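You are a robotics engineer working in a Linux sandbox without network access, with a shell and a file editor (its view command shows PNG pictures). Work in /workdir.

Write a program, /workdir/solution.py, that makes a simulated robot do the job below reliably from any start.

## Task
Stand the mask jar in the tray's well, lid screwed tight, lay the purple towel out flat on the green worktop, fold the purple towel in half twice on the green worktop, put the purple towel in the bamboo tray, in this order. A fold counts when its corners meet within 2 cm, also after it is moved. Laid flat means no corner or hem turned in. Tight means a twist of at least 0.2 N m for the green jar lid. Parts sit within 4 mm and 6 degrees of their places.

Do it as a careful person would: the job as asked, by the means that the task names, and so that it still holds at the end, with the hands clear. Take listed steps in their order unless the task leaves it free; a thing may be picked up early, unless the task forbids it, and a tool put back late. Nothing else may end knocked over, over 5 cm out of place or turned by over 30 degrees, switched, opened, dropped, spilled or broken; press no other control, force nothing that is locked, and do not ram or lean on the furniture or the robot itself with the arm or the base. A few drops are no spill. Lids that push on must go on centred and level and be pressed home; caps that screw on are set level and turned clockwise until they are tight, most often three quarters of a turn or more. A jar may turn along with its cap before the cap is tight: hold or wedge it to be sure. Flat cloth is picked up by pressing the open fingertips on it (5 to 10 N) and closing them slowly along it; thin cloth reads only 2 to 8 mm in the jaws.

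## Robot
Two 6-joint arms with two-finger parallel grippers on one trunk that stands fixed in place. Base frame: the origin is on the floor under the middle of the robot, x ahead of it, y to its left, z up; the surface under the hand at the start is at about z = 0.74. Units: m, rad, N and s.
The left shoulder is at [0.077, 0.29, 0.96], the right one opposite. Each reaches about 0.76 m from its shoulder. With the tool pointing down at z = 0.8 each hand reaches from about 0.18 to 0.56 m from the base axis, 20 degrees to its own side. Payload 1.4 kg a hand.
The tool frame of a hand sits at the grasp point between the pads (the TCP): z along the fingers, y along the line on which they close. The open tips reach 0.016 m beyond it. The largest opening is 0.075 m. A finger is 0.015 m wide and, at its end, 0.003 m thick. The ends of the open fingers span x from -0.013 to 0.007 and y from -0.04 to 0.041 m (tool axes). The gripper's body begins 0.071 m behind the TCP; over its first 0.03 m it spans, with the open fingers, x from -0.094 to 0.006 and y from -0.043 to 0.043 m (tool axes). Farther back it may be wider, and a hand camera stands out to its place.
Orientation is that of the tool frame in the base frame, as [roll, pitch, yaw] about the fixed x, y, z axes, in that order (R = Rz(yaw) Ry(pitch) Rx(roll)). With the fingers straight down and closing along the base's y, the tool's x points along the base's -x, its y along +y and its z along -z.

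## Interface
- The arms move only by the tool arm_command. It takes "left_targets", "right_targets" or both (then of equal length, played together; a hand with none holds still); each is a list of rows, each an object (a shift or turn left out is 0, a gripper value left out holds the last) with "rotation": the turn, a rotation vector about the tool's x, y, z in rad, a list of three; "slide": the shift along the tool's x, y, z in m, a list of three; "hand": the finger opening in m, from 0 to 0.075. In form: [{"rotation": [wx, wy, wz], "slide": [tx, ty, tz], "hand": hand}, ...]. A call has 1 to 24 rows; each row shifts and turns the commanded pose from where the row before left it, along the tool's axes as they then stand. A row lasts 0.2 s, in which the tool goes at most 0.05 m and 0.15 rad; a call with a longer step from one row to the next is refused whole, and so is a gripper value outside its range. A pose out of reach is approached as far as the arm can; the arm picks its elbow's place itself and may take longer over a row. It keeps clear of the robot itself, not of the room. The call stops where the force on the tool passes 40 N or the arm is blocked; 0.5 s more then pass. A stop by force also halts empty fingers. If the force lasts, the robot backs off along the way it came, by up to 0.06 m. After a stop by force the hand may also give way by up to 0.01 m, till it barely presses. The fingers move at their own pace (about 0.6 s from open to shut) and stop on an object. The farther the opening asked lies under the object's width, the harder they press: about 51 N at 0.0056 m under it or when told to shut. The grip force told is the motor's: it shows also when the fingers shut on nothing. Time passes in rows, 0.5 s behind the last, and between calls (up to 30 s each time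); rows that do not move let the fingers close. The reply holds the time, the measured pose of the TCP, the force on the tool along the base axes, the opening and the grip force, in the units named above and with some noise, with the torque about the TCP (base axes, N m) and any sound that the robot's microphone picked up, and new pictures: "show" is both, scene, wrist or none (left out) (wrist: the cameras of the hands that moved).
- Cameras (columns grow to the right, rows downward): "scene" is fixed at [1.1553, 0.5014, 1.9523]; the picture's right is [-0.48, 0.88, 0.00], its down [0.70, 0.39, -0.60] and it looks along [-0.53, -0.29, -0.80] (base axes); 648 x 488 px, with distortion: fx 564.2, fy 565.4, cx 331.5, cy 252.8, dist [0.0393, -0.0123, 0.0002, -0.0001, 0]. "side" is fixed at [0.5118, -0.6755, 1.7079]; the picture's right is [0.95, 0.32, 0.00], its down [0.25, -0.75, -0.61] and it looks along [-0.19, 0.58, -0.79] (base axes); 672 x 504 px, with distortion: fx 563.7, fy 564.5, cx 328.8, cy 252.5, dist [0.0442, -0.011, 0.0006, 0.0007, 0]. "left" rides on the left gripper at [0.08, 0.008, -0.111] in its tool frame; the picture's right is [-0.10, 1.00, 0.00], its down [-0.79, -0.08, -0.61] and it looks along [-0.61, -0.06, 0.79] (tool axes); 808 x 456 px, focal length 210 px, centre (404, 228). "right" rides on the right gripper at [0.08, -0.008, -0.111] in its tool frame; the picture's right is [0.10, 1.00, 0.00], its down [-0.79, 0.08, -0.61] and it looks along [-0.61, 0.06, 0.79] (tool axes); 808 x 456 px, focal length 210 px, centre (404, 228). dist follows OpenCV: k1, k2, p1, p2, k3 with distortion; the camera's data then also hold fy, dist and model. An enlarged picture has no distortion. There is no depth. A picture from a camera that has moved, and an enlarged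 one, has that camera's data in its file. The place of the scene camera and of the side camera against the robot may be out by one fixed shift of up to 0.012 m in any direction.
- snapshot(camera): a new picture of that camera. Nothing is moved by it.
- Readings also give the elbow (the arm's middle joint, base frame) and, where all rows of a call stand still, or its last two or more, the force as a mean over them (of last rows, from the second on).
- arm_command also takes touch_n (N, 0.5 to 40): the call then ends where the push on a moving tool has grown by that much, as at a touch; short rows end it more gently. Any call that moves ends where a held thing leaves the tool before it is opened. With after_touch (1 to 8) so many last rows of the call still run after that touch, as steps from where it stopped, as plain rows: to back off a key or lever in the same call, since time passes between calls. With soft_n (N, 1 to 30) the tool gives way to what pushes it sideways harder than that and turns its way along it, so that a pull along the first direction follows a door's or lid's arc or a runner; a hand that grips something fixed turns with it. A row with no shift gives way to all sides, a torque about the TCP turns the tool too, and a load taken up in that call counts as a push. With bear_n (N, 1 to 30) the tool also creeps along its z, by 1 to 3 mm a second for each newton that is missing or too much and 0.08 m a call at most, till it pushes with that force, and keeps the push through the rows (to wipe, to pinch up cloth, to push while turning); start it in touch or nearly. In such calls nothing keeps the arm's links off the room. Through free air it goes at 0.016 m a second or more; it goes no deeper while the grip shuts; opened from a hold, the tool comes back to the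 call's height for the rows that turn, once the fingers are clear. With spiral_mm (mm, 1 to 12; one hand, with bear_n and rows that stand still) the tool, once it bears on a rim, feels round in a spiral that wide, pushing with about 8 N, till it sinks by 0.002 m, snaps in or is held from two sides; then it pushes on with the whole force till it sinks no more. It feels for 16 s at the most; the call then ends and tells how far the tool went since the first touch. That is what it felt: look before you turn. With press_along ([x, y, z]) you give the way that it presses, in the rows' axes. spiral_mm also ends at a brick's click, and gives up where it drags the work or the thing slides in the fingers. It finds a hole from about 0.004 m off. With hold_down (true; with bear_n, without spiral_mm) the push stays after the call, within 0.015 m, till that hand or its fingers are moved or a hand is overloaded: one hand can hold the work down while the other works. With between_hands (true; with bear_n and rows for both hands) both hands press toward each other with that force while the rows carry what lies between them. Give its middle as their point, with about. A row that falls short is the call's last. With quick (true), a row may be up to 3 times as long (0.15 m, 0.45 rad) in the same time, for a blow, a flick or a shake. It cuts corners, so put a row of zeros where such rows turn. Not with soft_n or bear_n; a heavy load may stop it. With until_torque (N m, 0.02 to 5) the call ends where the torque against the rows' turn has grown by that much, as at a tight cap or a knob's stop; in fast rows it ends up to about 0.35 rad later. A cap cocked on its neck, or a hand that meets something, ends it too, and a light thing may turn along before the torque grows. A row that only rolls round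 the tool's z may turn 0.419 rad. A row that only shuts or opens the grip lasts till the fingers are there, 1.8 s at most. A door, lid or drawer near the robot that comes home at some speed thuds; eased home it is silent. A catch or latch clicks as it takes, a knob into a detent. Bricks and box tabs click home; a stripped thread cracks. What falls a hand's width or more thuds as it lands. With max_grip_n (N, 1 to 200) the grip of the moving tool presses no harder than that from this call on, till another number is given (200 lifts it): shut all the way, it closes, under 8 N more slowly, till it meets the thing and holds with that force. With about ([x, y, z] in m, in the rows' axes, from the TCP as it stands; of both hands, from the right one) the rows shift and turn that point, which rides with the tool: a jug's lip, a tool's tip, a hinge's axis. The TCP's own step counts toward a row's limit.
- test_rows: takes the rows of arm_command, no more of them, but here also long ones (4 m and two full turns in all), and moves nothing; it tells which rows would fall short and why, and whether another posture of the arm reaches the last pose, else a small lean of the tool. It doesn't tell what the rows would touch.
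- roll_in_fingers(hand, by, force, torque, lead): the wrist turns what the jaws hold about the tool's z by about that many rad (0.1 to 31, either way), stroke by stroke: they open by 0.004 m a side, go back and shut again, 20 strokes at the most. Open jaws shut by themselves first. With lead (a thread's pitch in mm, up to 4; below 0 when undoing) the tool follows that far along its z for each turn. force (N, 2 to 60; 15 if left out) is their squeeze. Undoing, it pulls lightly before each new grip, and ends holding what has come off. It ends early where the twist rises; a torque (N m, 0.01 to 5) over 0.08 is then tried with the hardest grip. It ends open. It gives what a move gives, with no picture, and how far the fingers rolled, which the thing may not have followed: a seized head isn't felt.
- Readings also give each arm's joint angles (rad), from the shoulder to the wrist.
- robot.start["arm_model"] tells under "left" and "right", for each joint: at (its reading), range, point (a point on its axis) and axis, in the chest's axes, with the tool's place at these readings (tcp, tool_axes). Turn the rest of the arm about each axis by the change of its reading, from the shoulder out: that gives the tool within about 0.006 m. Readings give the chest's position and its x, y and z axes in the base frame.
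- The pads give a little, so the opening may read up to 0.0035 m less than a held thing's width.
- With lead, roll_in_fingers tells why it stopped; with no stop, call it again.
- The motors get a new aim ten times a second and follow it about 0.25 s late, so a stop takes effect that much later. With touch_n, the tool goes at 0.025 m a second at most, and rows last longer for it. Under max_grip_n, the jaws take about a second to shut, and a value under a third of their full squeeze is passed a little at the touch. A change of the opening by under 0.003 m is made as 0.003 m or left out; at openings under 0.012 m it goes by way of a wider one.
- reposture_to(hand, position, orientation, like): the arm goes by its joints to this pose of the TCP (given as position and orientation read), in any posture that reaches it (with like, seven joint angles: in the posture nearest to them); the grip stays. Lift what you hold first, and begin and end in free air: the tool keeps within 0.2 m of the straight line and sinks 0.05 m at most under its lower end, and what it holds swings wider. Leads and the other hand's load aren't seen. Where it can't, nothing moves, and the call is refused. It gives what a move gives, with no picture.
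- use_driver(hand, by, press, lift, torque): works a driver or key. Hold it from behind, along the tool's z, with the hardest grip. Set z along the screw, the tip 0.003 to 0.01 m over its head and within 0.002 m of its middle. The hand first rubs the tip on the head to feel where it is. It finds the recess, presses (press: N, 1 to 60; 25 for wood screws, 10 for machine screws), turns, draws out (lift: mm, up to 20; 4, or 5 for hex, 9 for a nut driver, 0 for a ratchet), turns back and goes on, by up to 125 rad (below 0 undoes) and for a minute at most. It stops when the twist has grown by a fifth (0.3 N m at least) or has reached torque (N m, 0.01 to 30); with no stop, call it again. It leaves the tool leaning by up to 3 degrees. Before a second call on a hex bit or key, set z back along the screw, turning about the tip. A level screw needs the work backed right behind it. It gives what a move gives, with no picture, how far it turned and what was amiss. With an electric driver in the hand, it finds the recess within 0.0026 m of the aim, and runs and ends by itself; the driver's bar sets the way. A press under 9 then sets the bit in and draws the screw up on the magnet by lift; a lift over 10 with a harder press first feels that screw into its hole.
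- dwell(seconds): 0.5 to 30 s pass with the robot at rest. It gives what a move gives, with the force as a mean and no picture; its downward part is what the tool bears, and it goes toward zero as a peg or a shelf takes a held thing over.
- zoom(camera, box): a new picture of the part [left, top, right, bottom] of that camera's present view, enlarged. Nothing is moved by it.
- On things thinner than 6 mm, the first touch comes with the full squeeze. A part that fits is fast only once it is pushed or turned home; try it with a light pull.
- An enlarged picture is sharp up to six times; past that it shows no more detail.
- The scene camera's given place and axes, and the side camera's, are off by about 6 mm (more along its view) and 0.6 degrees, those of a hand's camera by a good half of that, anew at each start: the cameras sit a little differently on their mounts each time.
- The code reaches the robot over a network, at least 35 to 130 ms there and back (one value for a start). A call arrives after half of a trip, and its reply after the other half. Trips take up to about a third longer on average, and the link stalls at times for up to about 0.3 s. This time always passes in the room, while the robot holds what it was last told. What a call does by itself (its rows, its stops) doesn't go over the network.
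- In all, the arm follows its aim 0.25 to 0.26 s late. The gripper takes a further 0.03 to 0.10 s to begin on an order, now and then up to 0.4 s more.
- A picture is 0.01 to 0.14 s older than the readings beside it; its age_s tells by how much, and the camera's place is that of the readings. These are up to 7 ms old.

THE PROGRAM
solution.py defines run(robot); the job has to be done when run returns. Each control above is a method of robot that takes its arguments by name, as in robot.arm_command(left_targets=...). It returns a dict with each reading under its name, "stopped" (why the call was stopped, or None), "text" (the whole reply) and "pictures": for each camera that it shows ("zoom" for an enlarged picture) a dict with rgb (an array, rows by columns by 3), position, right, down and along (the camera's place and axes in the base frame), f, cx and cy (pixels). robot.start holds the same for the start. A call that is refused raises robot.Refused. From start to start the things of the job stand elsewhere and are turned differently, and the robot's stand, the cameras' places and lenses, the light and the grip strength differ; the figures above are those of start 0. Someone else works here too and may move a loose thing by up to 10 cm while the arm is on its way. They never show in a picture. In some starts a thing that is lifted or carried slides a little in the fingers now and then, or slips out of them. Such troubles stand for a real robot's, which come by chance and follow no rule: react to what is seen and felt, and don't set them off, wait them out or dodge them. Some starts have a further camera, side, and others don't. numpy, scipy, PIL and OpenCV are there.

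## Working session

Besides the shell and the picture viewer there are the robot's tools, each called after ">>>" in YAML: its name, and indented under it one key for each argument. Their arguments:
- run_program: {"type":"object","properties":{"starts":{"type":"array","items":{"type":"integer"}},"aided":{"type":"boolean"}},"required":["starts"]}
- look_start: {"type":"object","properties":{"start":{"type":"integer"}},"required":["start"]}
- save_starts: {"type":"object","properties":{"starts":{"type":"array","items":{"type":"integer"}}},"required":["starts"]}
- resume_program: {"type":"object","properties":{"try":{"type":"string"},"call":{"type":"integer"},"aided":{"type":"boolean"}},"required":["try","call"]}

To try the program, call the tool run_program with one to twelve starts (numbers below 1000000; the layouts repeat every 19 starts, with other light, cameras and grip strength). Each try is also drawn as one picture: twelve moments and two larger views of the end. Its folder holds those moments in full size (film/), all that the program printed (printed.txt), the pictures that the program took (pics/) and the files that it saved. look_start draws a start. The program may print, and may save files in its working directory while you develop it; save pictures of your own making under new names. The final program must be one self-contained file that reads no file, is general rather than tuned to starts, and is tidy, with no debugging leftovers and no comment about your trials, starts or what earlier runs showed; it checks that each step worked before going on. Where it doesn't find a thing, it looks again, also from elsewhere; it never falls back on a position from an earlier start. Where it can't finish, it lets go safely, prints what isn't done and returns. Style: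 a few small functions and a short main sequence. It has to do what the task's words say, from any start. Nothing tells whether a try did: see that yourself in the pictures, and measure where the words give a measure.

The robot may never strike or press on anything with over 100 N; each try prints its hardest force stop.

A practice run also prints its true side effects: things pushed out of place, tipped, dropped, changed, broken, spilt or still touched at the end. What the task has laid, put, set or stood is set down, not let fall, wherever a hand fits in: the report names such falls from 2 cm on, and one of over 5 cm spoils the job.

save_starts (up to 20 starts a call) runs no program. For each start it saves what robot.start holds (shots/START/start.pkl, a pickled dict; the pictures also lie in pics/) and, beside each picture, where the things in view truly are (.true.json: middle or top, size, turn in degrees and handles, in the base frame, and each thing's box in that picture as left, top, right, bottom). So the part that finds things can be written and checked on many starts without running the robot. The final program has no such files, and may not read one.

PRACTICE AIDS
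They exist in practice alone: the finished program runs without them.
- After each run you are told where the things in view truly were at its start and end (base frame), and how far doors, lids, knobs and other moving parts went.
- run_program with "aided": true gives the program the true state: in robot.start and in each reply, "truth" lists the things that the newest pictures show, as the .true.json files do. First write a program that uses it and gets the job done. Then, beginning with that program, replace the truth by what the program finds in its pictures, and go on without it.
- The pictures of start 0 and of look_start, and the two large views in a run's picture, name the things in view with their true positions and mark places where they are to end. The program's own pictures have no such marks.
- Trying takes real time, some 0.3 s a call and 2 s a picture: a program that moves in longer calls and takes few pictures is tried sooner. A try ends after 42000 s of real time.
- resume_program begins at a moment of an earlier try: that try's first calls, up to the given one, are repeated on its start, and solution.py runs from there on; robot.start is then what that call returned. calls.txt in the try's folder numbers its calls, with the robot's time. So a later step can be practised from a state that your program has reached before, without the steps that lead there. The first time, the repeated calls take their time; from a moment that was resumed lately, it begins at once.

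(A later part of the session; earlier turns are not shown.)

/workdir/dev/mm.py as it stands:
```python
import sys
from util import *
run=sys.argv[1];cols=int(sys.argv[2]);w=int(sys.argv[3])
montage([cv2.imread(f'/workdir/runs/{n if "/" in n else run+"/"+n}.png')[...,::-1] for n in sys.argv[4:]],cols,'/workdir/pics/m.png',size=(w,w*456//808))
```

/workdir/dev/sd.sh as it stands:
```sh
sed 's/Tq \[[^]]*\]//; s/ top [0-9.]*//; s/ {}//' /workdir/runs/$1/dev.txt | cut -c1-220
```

>>> run_program:
  starts: [29,30,31,33,34,35,36,37]
  aided: true

```text
start 29: the program crashed; ended at 175 s after 110 calls; force stops 0; side effects: fa lid is still touched; picture: runs/050_start29/film.png
truly, at the start (base frame, m): mask jar middle [0.444, 0.243, 0.764], turned 123.0 degrees; green jar lid middle [0.353, 0.292, 0.747], turned 148.0 degrees; purple towel middle [0.441, 0.039, 0.766], its own corners [[0.352, 0.016, 0.743], [0.477, -0.083, 0.743], [0.558, 0.067, 0.755], [0.346, 0.032, 0.777]], 25% lying open; green worktop top [0.535, -0.012, 0.74], turned -90.0 degrees; tray top [0.401, -0.348, 0.745], turned -90.0 degrees; compact lid middle [0.405, 0.57, 0.814], turned to -0.0 degrees (shut 0.0, open 115.0); blush compact middle [0.405, 0.57, 0.805], turned -90.0 degrees; tester wipe middle [0.504, 0.517, 0.804], its own corners [[0.473, 0.55, 0.803], [0.475, 0.49, 0.803], [0.535, 0.484, 0.803], [0.533, 0.544, 0.803]], 100% lying open; stray mascara middle [0.495, 0.63, 0.86], turned 0.0 degrees; tester brush middle [0.438, 0.687, 0.808], turned 86.0 degrees; bamboo tray middle [0.437, -0.348, 0.753], turned -90.0 degrees; tester brush middle [0.438, 0.727, 0.808], turned 86.0 degrees; glass cloth middle [0.638, 0.588, 0.803], its own corners [[0.559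, 0.66, 0.804], [0.567, 0.512, 0.803], [0.714, 0.517, 0.803], [0.706, 0.665, 0.803]], 100% lying open
truly, at the end (base frame, m): mask jar middle [0.291, -0.041, 0.784], turned 95.0 degrees; green jar lid middle [0.291, -0.041, 0.806], turned -140.0 degrees; purple towel middle [0.441, 0.039, 0.766], its own corners [[0.352, 0.016, 0.743], [0.477, -0.083, 0.743], [0.558, 0.067, 0.755], [0.346, 0.032, 0.777]], 25% lying open; green worktop top [0.535, -0.012, 0.74], turned -90.0 degrees; tray top [0.401, -0.348, 0.745], turned -90.0 degrees; compact lid middle [0.405, 0.57, 0.814], turned to -0.0 degrees (shut 0.0, open 115.0); blush compact middle [0.405, 0.57, 0.805], turned -90.0 degrees; tester wipe middle [0.504, 0.517, 0.804], its own corners [[0.473, 0.55, 0.803], [0.475, 0.49, 0.803], [0.535, 0.484, 0.803], [0.533, 0.544, 0.803]], 100% lying open; stray mascara middle [0.495, 0.63, 0.86], turned 0.0 degrees; bamboo tray middle [0.437, -0.348, 0.753], turned -90.0 degrees; tester brush middle [0.438, 0.687, 0.808], turned 86.0 degrees; tester brush middle [0.438, 0.727, 0.808], turned 86.0 degrees; glass cloth middle [0.638, 0.588, 0.803], its own corners [[0.559, 0.66, 0.804], [0.567, 0.512, 0.803], [0.714, 0.517, 0.803], [0.706, 0.665, 0.803]], 100% lying open
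truly, parts that move: compact lid turns from 0 (shut) to 115 (open) degrees: -0 at the start, -0 to -0 on the way, -0 at the end
Traceback (most recent call last):
  File "solution.py", line 1282, in run
    try: persist(b,jar_step,put_back,12)
         ~~~~~~~^^^^^^^^^^^^^^^^^^^^^^^^
  File "solution.py", line 1068, in persist
    if step(body):
       ~~~~^^^^^^
  File "solution.py", line 1048, in jar_step
    stand_in_well(body, jar, well)
    ~~~~~~~~~~~~~^^^^^^^^^^^^^^^^^
  File "solution.py", line 1014, in stand_in_well
    yaw = next(yaws(body, arm, hold, well, WELL_FLOOR))
StopIteration

During handling of the above exception, another exception occurred:

Traceback (most recent call last):
  File "solution.py", line 1283, in run
    finally: save_state(b);say('wall',time.time()-t)
             ~~~~~~~~~~^^^
  File "solution.py", line 1104, in save_state
    pickle.dump(st, open(f'state_{b.robot.n}.pkl', 'wb')); say('STATE saved at call', b.robot.n)
    ~~~~~~~~~~~^^^^^^^^^^^^^^^^^^^^^^^^^^^^^^^^^^^^^^^^^^
_pickle.PicklingError: Can't pickle <class '<run_path>.Hold'>: import of module '<run_path>' failed

start 30: the program crashed; ended at 210 s after 142 calls; force stops 0; side effects: fa lid is still touched; picture: runs/050_start30/film.png
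truly, at the start (base frame, m): mask jar middle [0.498, 0.17, 0.764], turned 72.0 degrees; green jar lid middle [0.252, 0.165, 0.747], turned -137.0 degrees; purple towel middle [0.394, 0.081, 0.764], its own corners [[0.312, 0.024, 0.743], [0.472, -0.017, 0.743], [0.531, 0.095, 0.743], [0.301, 0.04, 0.759]], 26% lying open; green worktop top [0.435, -0.062, 0.74], turned -90.0 degrees; tray top [0.301, -0.397, 0.745], turned -90.0 degrees; bamboo tray middle [0.337, -0.397, 0.753], turned -90.0 degrees
truly, at the end (base frame, m): mask jar middle [0.407, 0.241, 0.764], turned -4.0 degrees; green jar lid middle [0.406, 0.238, 0.808], turned -162.0 degrees; purple towel middle [0.394, 0.081, 0.764], its own corners [[0.312, 0.024, 0.743], [0.472, -0.017, 0.743], [0.531, 0.095, 0.743], [0.301, 0.04, 0.759]], 26% lying open; green worktop top [0.435, -0.062, 0.74], turned -90.0 degrees; tray top [0.301, -0.397, 0.745], turned -90.0 degrees; tester wipe middle [0.404, 0.467, 0.804], its own corners [[0.373, 0.5, 0.803], [0.375, 0.44, 0.803], [0.435, 0.434, 0.803], [0.433, 0.494, 0.803]], 100% lying open; bamboo tray middle [0.337, -0.397, 0.753], turned -90.0 degrees; compact lid middle [0.305, 0.52, 0.814], turned to -0.0 degrees (shut 0.0, open 115.0); blush compact middle [0.305, 0.52, 0.805], turned -90.0 degrees; glass cloth middle [0.538, 0.538, 0.803], its own corners [[0.459, 0.61, 0.804], [0.467, 0.462, 0.803], [0.614, 0.467, 0.803], [0.606, 0.615, 0.803]], 100% lying open; stray mascara middle [0.395, 0.58, 0.86], turned 0.0 degrees; pink scent flask middle [0.275, -0.683, 0.774], turned -85.0 degrees; atomiser pump middle [0.425, -0.703, 0.782], turned -90.0 degrees; tester brush middle [0.338, 0.637, 0.808], turned 86.0 degrees; purple scent flask middle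 [0.291, -0.753, 0.774], turned -87.0 degrees; atomiser pump middle [0.425, -0.753, 0.782], turned -90.0 degrees
truly, parts that move: compact lid turns from 0 (shut) to 115 (open) degrees: -0 at the start, -0 to -0 on the way, -0 at the end
Trying again: the fingers missed the closed jar
Trying again: the jar isn't where it was seen
Trying again: the jar isn't where it was seen
Traceback (most recent call last):
  File "solution.py", line 1068, in persist
    if step(body):
       ~~~~^^^^^^
  File "solution.py", line 1034, in jar_step
    put_lid_on(body, lid, jar)
    ~~~~~~~~~~^^^^^^^^^^^^^^^^
  File "solution.py", line 922, in put_lid_on
    jar = align(body, arm, hold, OPEN_JAR, jar, yaw)
  File "solution.py", line 861, in align
    trace("second", measure(view, target, point, 0, outline(view, hold.thing, held), 0.004) - point, held[0] - at(point, target.height))
                    ~~~~~~~^^^^^^^^^^^^^^^^^^^^^^^^^^^^^^^^^^^^^^^^^^^^^^^^^^^^^^^^^^^^^^^^
  File "solution.py", line 710, in measure
    raise Failed(f"{thing.name} isn't where it was seen")
<run_path>.Failed: the jar isn't where it was seen

During handling of the above exception, another exception occurred:

Traceback (most recent call last):
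  File "solution.py", line 1282, in run
    try: persist(b,jar_step,put_back,12)
         ~~~~~~~^^^^^^^^^^^^^^^^^^^^^^^^
  File "solution.py", line 1073, in persist
    tidy(body)
    ~~~~^^^^^^
  File "solution.py", line 1059, in put_back
    set_down(body, arm, hold, point)
    ~~~~~~~~^^^^^^^^^^^^^^^^^^^^^^^^
  File "solution.py", line 884, in set_down
    raise Failed(f"the {arm.side} hand can't set {hold.thing.name} down there")
<run_path>.Failed: the left hand can't set the lid down there

start 31: the program crashed; ended at 174 s after 79 calls; force stops 0; side effects: none; picture: runs/050_start31/film.png
truly, at the start (base frame, m): mask jar middle [0.484, 0.354, 0.764], turned 58.0 degrees; green jar lid middle [0.19, 0.397, 0.747], turned -4.0 degrees; purple towel middle [0.372, 0.141, 0.764], its own corners [[0.296, 0.06, 0.743], [0.467, 0.053, 0.743], [0.499, 0.21, 0.747], [0.288, 0.091, 0.762]], 26% lying open; green worktop top [0.435, 0.038, 0.74], turned -90.0 degrees; tray top [0.301, -0.298, 0.745], turned -90.0 degrees; compact lid middle [0.305, 0.62, 0.814], turned to -0.0 degrees (shut 0.0, open 115.0); blush compact middle [0.305, 0.62, 0.805], turned -90.0 degrees; tester wipe middle [0.404, 0.567, 0.804], its own corners [[0.373, 0.6, 0.803], [0.375, 0.54, 0.803], [0.435, 0.534, 0.803], [0.433, 0.594, 0.803]], 100% lying open; stray mascara middle [0.395, 0.68, 0.86], turned 0.0 degrees; tester brush middle [0.338, 0.737, 0.808], turned 86.0 degrees; bamboo tray middle [0.337, -0.298, 0.753], turned -90.0 degrees; tester brush middle [0.338, 0.777, 0.808], turned 86.0 degrees; glass cloth middle [0.538, 0.638, 0.803], its own corners [[0.459, 0.71, 0.804], [0.467, 0.562, 0.803], [0.614, 0.567, 0.803], [0.606, 0.715, 0.803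]], 100% lying open
truly, at the end (base frame, m): mask jar middle [0.484, 0.354, 0.764], turned 58.0 degrees; green jar lid middle [0.19, 0.397, 0.747], turned -4.0 degrees; purple towel middle [0.372, 0.141, 0.764], its own corners [[0.296, 0.06, 0.743], [0.467, 0.053, 0.743], [0.499, 0.21, 0.747], [0.288, 0.091, 0.762]], 26% lying open; green worktop top [0.435, 0.038, 0.74], turned -90.0 degrees; tray top [0.301, -0.298, 0.745], turned -90.0 degrees; bamboo tray middle [0.337, -0.298, 0.753], turned -90.0 degrees; pink scent flask middle [0.275, -0.583, 0.774], turned -85.0 degrees; atomiser pump middle [0.425, -0.603, 0.782], turned -90.0 degrees; compact lid middle [0.305, 0.62, 0.814], turned to -0.0 degrees (shut 0.0, open 115.0); tester wipe middle [0.404, 0.567, 0.804], its own corners [[0.373, 0.6, 0.803], [0.375, 0.54, 0.803], [0.435, 0.534, 0.803], [0.433, 0.594, 0.803]], 100% lying open; blush compact middle [0.305, 0.62, 0.805], turned -90.0 degrees; purple scent flask middle [0.291, -0.653, 0.774], turned -87.0 degrees; atomiser pump middle [0.425, -0.653, 0.782], turned -90.0 degrees; pump holder middle [0.425, -0.653, 0.769], turned -90.0 degrees; atomiser pump middle [0.425, -0.703, 0.782], turned -90.0 degrees; teal scent flask middle [0.283, -0.722, 0.774], turned -97.0 degrees
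truly, parts that move: compact lid turns from 0 (shut) to 115 (open) degrees: -0 at the start, -0 to -0 on the way, -0 at the end
Trying again: a hand was stopped on its way
Trying again: a hand was stopped on its way
Trying again: a hand was stopped on its way
Trying again: a hand was stopped on its way
Trying again: a hand was stopped on its way
Trying again: a hand was stopped on its way
Trying again: a hand was stopped on its way
Trying again: a hand was stopped on its way
Trying again: a hand was stopped on its way
Trying again: a hand was stopped on its way
Trying again: a hand was stopped on its way
Trying again: a hand was stopped on its way
Traceback (most recent call last):
  File "solution.py", line 1282, in run
    try: persist(b,jar_step,put_back,12)
         ~~~~~~~^^^^^^^^^^^^^^^^^^^^^^^^
  File "solution.py", line 1074, in persist
    raise Failed("it did not work in all tries")
<run_path>.Failed: it did not work in all tries

start 33: the program ran to its end; ended at 226 s after 145 calls; force stops 0; side effects: none; picture: runs/050_start33/film.png
truly, at the start (base frame, m): mask jar middle [0.506, 0.336, 0.764], turned 11.0 degrees; green jar lid middle [0.432, 0.227, 0.747], turned -24.0 degrees; purple towel middle [0.466, 0.062, 0.762], its own corners [[0.374, 0.005, 0.743], [0.54, -0.039, 0.743], [0.602, 0.11, 0.743], [0.375, 0.006, 0.769]], 27% lying open; green worktop top [0.535, -0.012, 0.74], turned -90.0 degrees; tray top [0.401, -0.348, 0.745], turned -90.0 degrees; compact lid middle [0.405, 0.57, 0.814], turned to -0.0 degrees (shut 0.0, open 115.0); blush compact middle [0.405, 0.57, 0.805], turned -90.0 degrees; tester wipe middle [0.504, 0.517, 0.804], its own corners [[0.473, 0.55, 0.803], [0.475, 0.49, 0.803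], [0.535, 0.484, 0.803], [0.533, 0.544, 0.803]], 100% lying open; stray mascara middle [0.495, 0.63, 0.86], turned 0.0 degrees; tester brush middle [0.438, 0.687, 0.808], turned 86.0 degrees; tester brush middle [0.438, 0.727, 0.808], turned 86.0 degrees; bamboo tray middle [0.437, -0.348, 0.753], turned -90.0 degrees; glass cloth middle [0.638, 0.588, 0.803], its own corners [[0.559, 0.66, 0.804], [0.567, 0.512, 0.803], [0.714, 0.517, 0.803], [0.706, 0.665, 0.803]], 100% lying open
truly, at the end (base frame, m): mask jar middle [0.569, -0.347, 0.769], turned -167.0 degrees; green jar lid middle [0.569, -0.347, 0.791], turned 3.0 degrees; purple towel middle [0.466, 0.062, 0.762], its own corners [[0.374, 0.005, 0.743], [0.54, -0.039, 0.743], [0.602, 0.11, 0.743], [0.375, 0.006, 0.769]], 27% lying open; green worktop top [0.535, -0.012, 0.74], turned -90.0 degrees; tray top [0.4, -0.347, 0.745], turned -90.0 degrees; compact lid middle [0.405, 0.57, 0.814], turned to -0.0 degrees (shut 0.0, open 115.0); blush compact middle [0.405, 0.57, 0.805], turned -90.0 degrees; bamboo tray middle [0.436, -0.347, 0.753], turned -90.0 degrees; tester wipe middle [0.504, 0.517, 0.804], its own corners [[0.473, 0.55, 0.803], [0.475, 0.49, 0.803], [0.535, 0.484, 0.803], [0.533, 0.544, 0.803]], 100% lying open; pink scent flask middle [0.375, -0.633, 0.774], turned -85.0 degrees; stray mascara middle [0.495, 0.63, 0.86], turned 0.0 degrees; tester brush middle [0.438, 0.687, 0.808], turned 86.0 degrees; purple scent flask middle [0.391, -0.703, 0.774], turned -87.0 degrees; tester brush middle [0.438, 0.727, 0.808], turned 86.0 degrees; atomiser pump middle [0.525, -0.653, 0.782], turned -90.0 degrees; atomiser pump middle [0.525, -0.703, 0.782], turned -90.0 degrees
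truly, parts that move: compact lid turns from 0 (shut) to 115 (open) degrees: -0 at the start, -0 to -0 on the way, -0 at the end

start 34: the program ran to its end; ended at 246 s after 155 calls; force stops 0; side effects: none; picture: runs/050_start34/film.png
truly, at the start (base frame, m): mask jar middle [0.674, 0.35, 0.764], turned -63.0 degrees; green jar lid middle [0.506, 0.318, 0.747], turned 99.0 degrees; purple towel middle [0.498, 0.033, 0.764], its own corners [[0.412, 0.013, 0.743], [0.532, -0.09, 0.743], [0.633, 0.034, 0.759], [0.398, 0.012, 0.777]], 27% lying open; tray top [0.401, -0.298, 0.745], turned -90.0 degrees; compact lid middle [0.405, 0.62, 0.814], turned to -0.0 degrees (shut 0.0, open 115.0); blush compact middle [0.405, 0.62, 0.805], turned -90.0 degrees; tester wipe middle [0.504, 0.567, 0.804], its own corners [[0.473, 0.6, 0.803], [0.475, 0.54, 0.803], [0.535, 0.534, 0.803], [0.533, 0.594, 0.803]], 100% lying open; stray mascara middle [0.495, 0.68, 0.86], turned 0.0 degrees; tester brush middle [0.438, 0.737, 0.808], turned 86.0 degrees; bamboo tray middle [0.437, -0.298, 0.753], turned -90.0 degrees; tester brush middle [0.438, 0.777, 0.808], turned 86.0 degrees
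truly, at the end (base frame, m): mask jar middle [0.57, -0.299, 0.769], turned -151.0 degrees; green jar lid middle [0.57, -0.299, 0.791], turned -164.0 degrees; purple towel middle [0.498, 0.033, 0.764], its own corners [[0.412, 0.013, 0.743], [0.532, -0.09, 0.743], [0.633, 0.034, 0.759], [0.398, 0.012, 0.777]], 27% lying open; tray top [0.401, -0.298, 0.745], turned -90.0 degrees; compact lid middle [0.405, 0.62, 0.814], turned to -0.0 degrees (shut 0.0, open 115.0); pink scent flask middle [0.375, -0.583, 0.774], turned -85.0 degrees; blush compact middle [0.405, 0.62, 0.805], turned -90.0 degrees; bamboo tray middle [0.437, -0.299, 0.753], turned -90.0 degrees; tester wipe middle [0.504, 0.567, 0.804], its own corners [[0.473, 0.6, 0.803], [0.475, 0.54, 0.803], [0.535, 0.534, 0.803], [0.533, 0.594, 0.803]], 100% lying open; purple scent flask middle [0.391, -0.653, 0.774], turned -87.0 degrees; stray mascara middle [0.495, 0.68, 0.86], turned 0.0 degrees; atomiser pump middle [0.525, -0.603, 0.782], turned -90.0 degrees; atomiser pump middle [0.525, -0.653, 0.782], turned -90.0 degrees; teal scent flask middle [0.383, -0.722, 0.774], turned -97.0 degrees; tester brush middle [0.438, 0.737, 0.808], turned 86.0 degrees; pump holder middle [0.525, -0.653, 0.769], turned -90.0 degrees
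truly, parts that move: compact lid turns from 0 (shut) to 115 (open) degrees: -0 at the start, -0 to -0 on the way, -0 at the end
Trying again: the jar isn't where it was seen

start 35: the program ran to its end; ended at 200 s after 125 calls; force stops 0; side effects: none; picture: runs/050_start35/film.png
truly, at the start (base frame, m): mask jar middle [0.365, 0.344, 0.764], turned -161.0 degrees; green jar lid middle [0.238, 0.479, 0.747], turned -127.0 degrees; purple towel middle [0.407, 0.213, 0.765], its own corners [[0.326, 0.16, 0.743], [0.48, 0.102, 0.743], [0.52, 0.29, 0.743], [0.307, 0.196, 0.777]], 27% lying open; green worktop top [0.435, 0.088, 0.74], turned -90.0 degrees; tray top [0.301, -0.248, 0.745], turned -90.0 degrees; bamboo tray middle [0.337, -0.248, 0.753], turned -90.0 degrees; tester wipe middle [0.404, 0.617, 0.804], its own corners [[0.373, 0.65, 0.803], [0.375, 0.59, 0.803], [0.435, 0.584, 0.803], [0.433, 0.644, 0.803]], 100% lying open; compact lid middle [0.305, 0.67, 0.814], turned to -0.0 degrees (shut 0.0, open 115.0); blush compact middle [0.305, 0.67, 0.805], turned -90.0 degrees; stray mascara middle [0.395, 0.73, 0.86], turned 0.0 degrees
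truly, at the end (base frame, m): mask jar middle [0.47, -0.248, 0.769], turned 65.0 degrees; green jar lid middle [0.47, -0.248, 0.791], turned -118.0 degrees; purple towel middle [0.407, 0.213, 0.765], its own corners [[0.326, 0.16, 0.743], [0.48, 0.102, 0.743], [0.52, 0.29, 0.743], [0.307, 0.196, 0.778]], 27% lying open; green worktop top [0.435, 0.088, 0.74], turned -90.0 degrees; tray top [0.3, -0.248, 0.745], turned -90.0 degrees; pink scent flask middle [0.275, -0.533, 0.774], turned -85.0 degrees; atomiser pump middle [0.425, -0.553, 0.782], turned -90.0 degrees; purple scent flask middle [0.291, -0.603, 0.774], turned -87.0 degrees; bamboo tray middle [0.337, -0.248, 0.753], turned -90.0 degrees; tester wipe middle [0.404, 0.617, 0.804], its own corners [[0.373, 0.65, 0.803], [0.375, 0.59, 0.803], [0.435, 0.584, 0.803], [0.433, 0.644, 0.803]], 100% lying open; atomiser pump middle [0.425, -0.603, 0.782], turned -90.0 degrees; compact lid middle [0.305, 0.67, 0.814], turned to -0.0 degrees (shut 0.0, open 115.0); blush compact middle [0.305, 0.67, 0.805], turned -90.0 degrees; pump holder middle [0.425, -0.603, 0.769], turned -90.0 degrees; atomiser pump middle [0.425, -0.653, 0.782], turned -90.0 degrees; teal scent flask middle [0.283, -0.672, 0.774], turned -97.0 degrees
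truly, parts that move: compact lid turns from 0 (shut) to 115 (open) degrees: -0 at the start, -0 to -0 on the way, -0 at the end

start 36: the program ran to its end; ended at 223 s after 146 calls; force stops 0; side effects: none; picture: runs/050_start36/film.png
truly, at the start (base frame, m): mask jar middle [0.545, 0.267, 0.764], turned -86.0 degrees; green jar lid middle [0.253, 0.324, 0.747], turned 68.0 degrees; purple towel middle [0.439, 0.132, 0.765], its own corners [[0.364, 0.059, 0.743], [0.528, 0.044, 0.743], [0.533, 0.218, 0.766], [0.354, 0.078, 0.773]], 26% lying open; green worktop top [0.435, 0.038, 0.74], turned -90.0 degrees; tray top [0.301, -0.298, 0.745], turned -90.0 degrees; compact lid middle [0.305, 0.62, 0.814], turned to -0.0 degrees (shut 0.0, open 115.0); blush compact middle [0.305, 0.62, 0.805], turned -90.0 degrees; tester wipe middle [0.404, 0.567, 0.804], its own corners [[0.373, 0.6, 0.803], [0.375, 0.54, 0.803], [0.435, 0.534, 0.803], [0.433, 0.594, 0.803]], 100% lying open; stray mascara middle [0.395, 0.68, 0.86], turned 0.0 degrees; tester brush middle [0.338, 0.737, 0.808], turned 86.0 degrees; bamboo tray middle [0.337, -0.298, 0.753], turned -90.0 degrees; tester brush middle [0.338, 0.777, 0.808], turned 86.0 degrees; glass cloth middle [0.538, 0.638, 0.803], its own corners [[0.459, 0.71, 0.804], [0.467, 0.562, 0.803], [0.614, 0.567, 0.803], [0.606, 0.715, 0.803]], 100% lying open
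truly, at the end (base frame, m): mask jar middle [0.469, -0.299, 0.769], turned -158.0 degrees; green jar lid middle [0.469, -0.299, 0.791], turned 14.0 degrees; purple towel middle [0.439, 0.132, 0.765], its own corners [[0.364, 0.059, 0.743], [0.528, 0.044, 0.743], [0.533, 0.218, 0.766], [0.354, 0.078, 0.773]], 26% lying open; green worktop top [0.435, 0.038, 0.74], turned -90.0 degrees; tray top [0.3, -0.298, 0.745], turned -90.0 degrees; tester wipe middle [0.404, 0.567, 0.804], its own corners [[0.373, 0.6, 0.803], [0.375, 0.54, 0.803], [0.435, 0.534, 0.803], [0.433, 0.594, 0.803]], 100% lying open; compact lid middle [0.305, 0.62, 0.814], turned to -0.0 degrees (shut 0.0, open 115.0); bamboo tray middle [0.336, -0.298, 0.753], turned -90.0 degrees; blush compact middle [0.305, 0.62, 0.805], turned -90.0 degrees; pink scent flask middle [0.275, -0.583, 0.774], turned -85.0 degrees; atomiser pump middle [0.425, -0.603, 0.782], turned -90.0 degrees; stray mascara middle [0.395, 0.68, 0.86], turned 0.0 degrees; purple scent flask middle [0.291, -0.653, 0.774], turned -87.0 degrees; atomiser pump middle [0.425, -0.653, 0.782], turned -90.0 degrees; pump holder middle [0.425, -0.653, 0.769], turned -90.0 degrees; atomiser pump middle [0.425, -0.703, 0.782], turned -90.0 degrees
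truly, parts that move: compact lid turns from 0 (shut) to 115 (open) degrees: -0 at the start, -0 to -0 on the way, -0 at the end

start 37: the program ran to its end; ended at 356 s after 230 calls; force stops 0; side effects: none; picture: runs/050_start37/film.png
truly, at the start (base frame, m): mask jar middle [0.497, 0.258, 0.764], turned 128.0 degrees; green jar lid middle [0.583, 0.413, 0.747], turned -122.0 degrees; purple towel middle [0.464, 0.122, 0.765], its own corners [[0.378, 0.099, 0.743], [0.499, -0.004, 0.743], [0.568, 0.149, 0.743], [0.366, 0.103, 0.778]], 26% lying open; green worktop top [0.435, 0.038, 0.74], turned -90.0 degrees; tray top [0.301, -0.298, 0.745], turned -90.0 degrees; compact lid middle [0.305, 0.62, 0.814], turned to -0.0 degrees (shut 0.0, open 115.0); blush compact middle [0.305, 0.62, 0.805], turned -90.0 degrees; tester wipe middle [0.404, 0.567, 0.804], its own corners [[0.373, 0.6, 0.803], [0.375, 0.54, 0.803], [0.435, 0.534, 0.803], [0.433, 0.594, 0.803]], 100% lying open; stray mascara middle [0.395, 0.68, 0.86], turned 0.0 degrees; bamboo tray middle [0.337, -0.298, 0.753], turned -90.0 degrees; tester brush middle [0.338, 0.737, 0.808], turned 86.0 degrees; tester brush middle [0.338, 0.777, 0.808], turned 86.0 degrees; glass cloth middle [0.538, 0.638, 0.803], its own corners [[0.459, 0.71, 0.804], [0.467, 0.562, 0.803], [0.614, 0.567, 0.803], [0.606, 0.715, 0.803]], 100% lying open
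truly, at the end (base frame, m): mask jar middle [0.47, -0.298, 0.769], turned 1.0 degrees; green jar lid middle [0.47, -0.298, 0.79], turned 32.0 degrees; purple towel middle [0.464, 0.122, 0.765], its own corners [[0.378, 0.099, 0.743], [0.499, -0.004, 0.743], [0.568, 0.149, 0.743], [0.366, 0.103, 0.779]], 26% lying open; green worktop top [0.435, 0.038, 0.74], turned -90.0 degrees; tray top [0.3, -0.298, 0.745], turned -90.0 degrees; tester wipe middle [0.404, 0.567, 0.804], its own corners [[0.373, 0.6, 0.803], [0.375, 0.54, 0.803], [0.435, 0.534, 0.803], [0.433, 0.594, 0.803]], 100% lying open; compact lid middle [0.305, 0.62, 0.814], turned to -0.0 degrees (shut 0.0, open 115.0); bamboo tray middle [0.337, -0.298, 0.753], turned -90.0 degrees; blush compact middle [0.305, 0.62, 0.805], turned -90.0 degrees; pink scent flask middle [0.275, -0.583, 0.774], turned -85.0 degrees; atomiser pump middle [0.425, -0.603, 0.782], turned -90.0 degrees; stray mascara middle [0.395, 0.68, 0.86], turned 0.0 degrees; purple scent flask middle [0.291, -0.653, 0.774], turned -87.0 degrees; atomiser pump middle [0.425, -0.653, 0.782], turned -90.0 degrees; pump holder middle [0.425, -0.653, 0.769], turned -90.0 degrees; atomiser pump middle [0.425, -0.703, 0.782], turned -90.0 degrees
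truly, parts that move: compact lid turns from 0 (shut) to 115 (open) degrees: -0 at the start, -0 to -0 on the way, -0 at the end
Trying again: the left hand can't reach [0.6 0.4 0.8]
Trying again: the fingers missed the closed jar
```

```bash
cd /workdir/dev && sh sd.sh 050_start29 | cut -c1-170 | tail -25; echo; sh sd.sh 050_start31 | head -12
```

```text
64 held 0.001625 [-3.5  0.  55.8]
67 hold [m10] the closed jar [352.4 242.7 168.1] 0.16 0.001625 [-3.5  0.  55.8]
67 held 0.001625 [-3.5  0.  55.1]
72 measure [m11] the jar [346.9 229.9 168.1] -0.01133 1.00
75 side p [346.7 229.6 181.8] [0.42, 1.15, 1.04] F [-0.6, -1.0, 0.1] tz 0.02 gap 0.075 [ -5.5 -12.8]
76 side p [346.3 230.1 181.8] [0.42, 1.15, 1.07] F [-1.0, -1.3, 1.3] tz -0.02 gap 0.053 p [352.6 238.3 223.1] [-0.0, 0.01, 1.3] F [1.3, -0.2, -0.2] tz -0.06 gap 0.0543
77 stroke p [352.8 238.6 222.9] [-0.0, 0.01, 1.3] F [-1.5, -0.4, -1.2] tz 0.05 gap 0.0543 p [346.5 230.  181.9] [0.42, 1.15, 1.07] F [-0.4, -0.5, 0.2] tz -0.01 gap 0.053
  ! 78 arm_command ['stopped in row 8 (left hand): the torque grew by the amount asked; the commanded pose is now the measured one']
78 tight -0.095 p [353.8 237.1 221.8] [0.0, -0.01, 0.91] F [-0.2, 0.1, -0.1] tz -0.1 gap 0.0543 p [348.4 228.7 180.6] [0.43, 1.14, 1.49] F [0.2, 0.0, -0.8] tz 0.09 gap 0.
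79 tight 0.24 p [354.  236.8 221.4] [-0.0, -0.01, 0.9] F [-0.8, -0.2, -1.3] tz 0.24 gap 0.0543 p [348.7 228.6 180.3] [0.43, 1.14, 1.43] F [0.5, 1.2, 0.4] tz -0.24 gap 0.0
80 tight 0.28 p [354.4 236.5 220.9] [-0.0, -0.01, 0.86] F [-1.3, -1.5, -1.1] tz 0.34 gap 0.0543 p [348.9 228.5 179.9] [0.44, 1.13, 1.43] F [-1.3, 0.4, 0.8] tz -0.22 gap 0
81 tight 0.30 p [354.9 235.8 220.4] [-0.0, -0.01, 0.81] F [-5.0, -1.0, -3.8] tz 0.33 gap 0.0543 p [349.6 228.1 179.5] [0.44, 1.13, 1.49] F [-0.7, 1.2, 1.0] tz -0.27 gap 0
82 tight 0.37 p [356.  235.8 220.4] [0.0, -0.02, 0.76] F [1.7, -1.3, 0.4] tz 0.39 gap 0.0543 p [350.5 227.5 179.5] [0.44, 1.13, 1.52] F [-0.4, -0.1, -1.2] tz -0.35 gap 0.
83 tight 0.42 p [355.8 235.7 220.4] [0.0, -0.01, 0.72] F [0.3, -1.5, -0.6] tz 0.43 gap 0.0543 p [350.7 227.4 179.6] [0.45, 1.12, 1.55] F [-1.0, 2.4, -0.6] tz -0.42 gap 0.
87 hold [m12] the closed jar [357.5 238.9 164.4] 0.29 0.001625 [-3.5  0.  55.1]
87 held 0.001625 [-3.7 -0.  55.8]
92 hold [m13] the closed jar [299.7 -39.8  20.4] 0.29 0.001625 [-3.7 -0.  55.8]
92 held 0.001625 [-3.2 -0.  55.6]
94 down -0.002969
100 step [305. -74.] 0.045
100 pick the closed jar 0 0.83
103 measure [m14] the closed jar [300.2 -35.8   0. ] 0.18 0.90
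106 at p [298.7 -37.6  53.2] [-0.0, 0.0, 0.83] F [0.1, -0.3, 0.1] tz 0.0 gap 0.075 [298.9 -37.2  53. ]
110 hold [m15] the closed jar [297.2 -39.1  16.5] 0.24 0.001257 [-2.4  0.  53.2]
110 held 0.02626 [-1.5 -0.  57.4]

STATE saved at call 9
12 step [185. 376.] 0.085
12 pick the closed jar 0 1.87
  ! 13 arm_command ["left hand out of reach, approached as far as the arm can: row 16 (row 16: the arm would meet the robot's body; short by 0.009 m and 0.122 rad)"]
13 FAILED a hand was stopped on its way
18 step [185. 379.] 0.085
18 pick the closed jar 0 -1.36
  ! 19 arm_command ["left hand out of reach, approached as far as the arm can: row 9 (row 9: the arm would meet the robot's body; short by 0.007 m and 0.035 rad)"]
19 FAILED a hand was stopped on its way
24 step [188. 379.] 0.085
24 pick the closed jar 0 -1.36
  ! 25 arm_command ["left hand out of reach, approached as far as the arm can: row 9 (row 9: the arm would meet the robot's body; short by 0.008 m and 0.052 rad)"]
```

```bash
cd /workdir/dev && sh sd.sh 050_start30 | cut -c1-170
```

```text
STATE saved at call 9
12 step [263. 157.] 0.01
12 pick the jar 0 0.46
15 measure [m1] the jar [502.8 162.3   0. ] 0.34 0.89
18 at p [501.8 161.6  32. ] [0.0, -0.0, 0.46] F [5.1, -1.1, -1.2] tz 0.03 gap 0.0749 [501.  161.4  32. ]
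22 hold [m2] the jar [503.7 164.4  15.8] 0.14 0.002341 [-1.1  0.  32. ]
22 held 0.002341 [-4.8 -0.  30.5]
25 hold [m3] the jar [450.8 238.6  22.3] 0.13 0.002341 [-4.8 -0.  30.5]
25 held 0.002341 [-4.3 -0.  29.3]
27 down -0.001412
33 step [263. 157.] 0.01
33 pick the lid 0 -1.06
36 measure [m4] the lid [262.5 156.3   0. ] 0.19 0.86
39 at p [262.3 157.5  19.7] [0.0, -0.0, -1.07] F [-1.8, 0.3, 1.2] tz 0.01 gap 0.0749 [261.5 158.   19. ]
43 hold [m5] the lid [263.  154.5  17.4] 0.35 0.002445 [-1.2 -0.  19.7]
43 held 0.002445 [-4.  -0.  25.7]
47 hold [m6] the lid [448.4 290.5  70.3] 0.29 0.002445 [-4.  -0.  25.7]
47 held 0.002445 [-4.2 -0.  25.5]
47 measure [m7] the jar [449.  239.5   0. ] 0.34 0.87
52 hold [m8] the lid [448.7 239.3  51.6] 0.45 0.002445 [-4.2 -0.  25.5]
52 held 0.002445 [-4.2  0.  25.7]
52 measure [m9] the jar [448.8 237.2   0. ] 0.09566 0.85
52 second [-0.2 -2.3] [-0.3 -0.2  3.6]
53 aligned [ 0.9 -1.   1.3]
54 lid above seat -0.0007024
56 turned 3.00 p [455.9 247.3  66.2] [0.04, -0.01, -1.34] F [-1.6, 0.3, 10.3] tz 0.01 gap 0.0542
63 measure [m10] the closed jar [464.5 257.3   0. ] -0.02225 0.66
66 at p [464.5 254.5  52.4] [-0.0, -0.0, 1.66] F [0.2, 0.6, 0.8] tz -0.03 gap 0.0749 [464.6 255.3  53. ]
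67 FAILED the fingers missed the closed jar
73 step [446. 322.] 0.01
73 pick the jar 0 0.13
76 measure [m11] the jar [466.5 224.5   0. ] 0.35 0.91
79 at p [464.1 223.6  31.3] [-0.0, -0.0, 0.13] F [0.4, -0.5, 0.2] tz 0.03 gap 0.0749 [464.5 224.2  32. ]
83 hold [m12] the jar [465.  225.   17.9] 0.13 -0.0004432 [-2.5  0.  31.3]
83 held -0.0004432 [-3.3  0.  31.8]
86 hold [m13] the jar [422.9 229.1  20.5] 0.11 -0.0004432 [-3.3  0.  31.8]
86 held -0.0004432 [-3.8 -0.  32.3]
88 down -0.00233
94 step [452. 331.] 0.015
94 pick the lid 0 -0.07134
97 measure [m14] the lid [447.8 322.5   0. ] 0.22 0.89
100 at p [446.4 322.1  19.2] [-0.0, -0.0, -0.07] F [0.3, 0.4, 0.5] tz 0.01 gap 0.0749 [445.8 322.6  19. ]
104 hold [m15] the lid [450.9 321.8  15.8] 0.38 -0.001565 [-1.3  0.  19.2]
104 held -0.02656 [-6.1 -0.  24.4]
107 hold [m16] the lid [418.4 289.9  65.6] 0.37 -0.02656 [-6.1 -0.  24.4]
107 held -0.43 [-8.9 -0.  25.7]
107 measure [m17] the jar [418. 230.   0.] 0.36 0.87
112 hold [m18] the lid [416.5 229.6  51. ] 0.36 -0.43 [-8.9 -0.  25.7]
112 held -0.43 [-8.9  0.  25.7]
112 measure [m19] the jar [415.7 226.2   0. ] 0 0
112 FAILED the jar isn't where it was seen
116 hold [m20] the lid [449.5 322.3  22.6] 0.36 -0.43 [-8.9  0.  25.7]
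116 held -0.45 [-9.5  0.  26.8]
118 down 0.001326
124 step [455. 331.] 0.015
124 pick the lid 0 -0.07193
127 measure [m21] the lid [450.8 323.2   0. ] 0.22 0.88
130 at p [446.7 322.4  17.6] [-0.01, 0.0, -0.07] F [-3.4, 0.6, 1.0] tz -0.05 gap 0.0749 [448.8 323.4  19. ]
134 hold [m22] the lid [450.4 322.4  15.3] 0.38 -0.00955 [-4.1  0.  17.5]
134 held -0.03455 [-5.1  0.  23.2]
137 hold [m23] the lid [418.  289.5  64.3] 0.36 -0.03455 [-5.1  0.  23.2]
137 held -0.43 [-9.2  0.  25.2]
137 measure [m24] the jar [418.2 230.2   0. ] 0.35 0.86
142 hold [m25] the lid [417.5 232.4  48.1] 0.39 -0.43 [-9.2  0.  25.2]
142 held -0.88 [-13.4   0.   27.1]
142 measure [m26] the jar [415.5 226.5   0. ] 0 0
142 FAILED the jar isn't where it was seen
STATE saved at call 142
wall 223.51532363891602
```

```bash
cd /workdir/dev && python3 mm.py 050_start30 3 500 m5 m7 m8 m9 m10 m15 m16 m18 m25; sh sd.sh 050_start37 | cut -c1-150 | grep -v "held\|tight" | head -60
```

```text
STATE saved at call 9
12 step [584. 412.] 0.005
12 pick the jar 0 -0.08533
15 measure [m1] the jar [498.5 256.8   0. ] 0.38 0.91
18 at p [496.5 256.4  30.6] [0.0, 0.0, -0.09] F [1.0, -0.3, -0.4] tz 0.02 gap 0.075 [496.5 256.9  32. ]
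22 hold [m2] the jar [495.5 256.9  17.1] 0.16 0.0003363 [-1.9  0.  30.6]
25 hold [m3] the jar [451.8 289.6  22.7] 0.15 0.0003363 [-2.2  0.  30.6]
27 down -0.00022
33 step [584. 412.] 0.005
33 pick the lid 0 -1.59
36 measure [m4] the lid [585.2 412.    0. ] 0.28 0.91
39 at p [584.4 413.6  17.6] [-0.0, -0.0, -1.59] F [3.9, 0.2, 2.7] tz -0.05 gap 0.0747 [585.3 414.   19. ]
43 hold [m5] the lid [582.2 410.5  15.9] 0.38 0.0009857 [-1.5  0.  17.6]
43 FAILED the left hand can't reach [0.6 0.4 0.8]
46 hold [m6] the lid [585.9 412.5  23.4] 0.41 0.0009857 [-3.3 -0.  19.6]
48 down -0.003631
54 step [587. 412.] 0.005
54 pick the lid 0.24 0.21
57 measure [m7] the lid [588.5 414.    0. ] 0.31 0.91
60 at p [585.6 413.7  20.7] [0.24, 0.05, 0.21] F [-2.0, -0.7, 0.5] tz -0.01 gap 0.075 [584.3 413.1  18.2]
64 hold [m8] the lid [589.8 414.3  15.4] 0.30 0.24 [ 2.2 -0.  20.8]
67 hold [m9] the lid [441.8 344.8  66.8] 0.29 0.22 [-0.8  0.  23.6]
67 measure [m10] the jar [449.2 289.8   0. ] 0.29 0.91
72 hold [m11] the lid [448.7 288.9  50.6] 0.37 0.22 [-0.6  0.  23.6]
72 measure [m12] the jar [449. 289.   0.] 0.06498 0.90
72 second [-0.2 -0.8] [-0.5 -0.9  2.6]
73 aligned [-1.1 -0.3 -0.8]
74 lid above seat -0.0004628
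76 turned 3.00 p [475.2 301.   62.6] [0.2, -0.18, -1.23] F [-0.1, 1.9, 6.4] tz 0.06 gap 0.0541
83 measure [m13] the closed jar [496.5 308.9   0. ] -0.09852 0.59
86 at p [499.1 307.   53.7] [0.01, -0.0, 1.8] F [0.2, 0.1, -0.4] tz 0.01 gap 0.075 [497. 307.  53.]
87 FAILED the fingers missed the closed jar
93 step [440. 277.] 0.01
93 pick the jar 0 -0.06384
96 measure [m14] the jar [508.2 266.    0. ] 0.39 0.91
99 at p [505.8 265.8  32.7] [-0.0, 0.0, -0.06] F [-0.8, -0.4, 0.7] tz -0.03 gap 0.075 [506.3 266.1  32. ]
103 hold [m15] the jar [506.1 266.5  18.4] 0.17 -0.003571 [-2.6  0.  32.7]
106 hold [m16] the jar [442.7 371.2  20.6] 0.19 -0.003571 [-1.8 -0.  31.7]
108 down -0.001213
114 step [440. 277.] 0.01
114 pick the lid 0 0.54
117 measure [m17] the lid [441.5 273.8   0. ] 0.22 0.90
120 at p [440.1 273.9  18.9] [0.0, 0.0, 0.54] F [-5.4, 0.3, 1.2] tz 0.03 gap 0.075 [439.8 272.7  19. ]
124 hold [m18] the lid [441.5 274.6  16.3] 0.37 0.00239 [-1. -0. 19.]
127 hold [m19] the lid [421.5 416.3  64.5] 0.21 0.00239 [-2.5  0.  22.7]
127 measure [m20] the jar [440.  371.5   0. ] 0.34 0.85
132 hold [m21] the lid [441.3 371.6  53.9] 0.38 0.00239 [-2.8 -0.  24. ]
132 measure [m22] the jar [440.3 369.3   0. ] 0.08053 0.88
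132 second [ 0.3 -2.2] [1.3 0.1 5.9]
133 aligned [ 0.3 -0.   0.2]
134 lid above seat -0.005955
136 turned 3.00 p [439.7 371.6  58. ] [0.01, -0.01, -1.0] F [1.1, -2.2, 9.9] tz 0.08 gap 0.0544
143 measure [m23] the closed jar [440.  370.1   0. ] 0.16 0.91
146 at p [441.1 368.3  54.2] [0.0, 0.0, 1.98] F [0.4, -0.6, 1.0] tz 0.03 gap 0.075 [440.8 368.3  53. ]
150 turned 6.00 p [441.2 371.2  49.9] [0.01, 0.01, -1.0] F [0.1, -1.8, 15.1] tz 0.05 gap 0.0539
156 step [458. 379.] 0.045
156 pick the closed jar 0 0.17
159 measure [m24] the closed jar [443.2 367.5   0. ] 0.15 0.90
162 at p [441.5 366.6  53.6] [0.0, 0.0, 0.18] F [-3.9, -0.9, 0.4] tz -0.02 gap 0.0748 [441.3 367.2  53. ]
166 hold [m25] the closed jar [440.1 366.5  16.3] 0.24 0.004079 [-1.6  0.  53.6]
```

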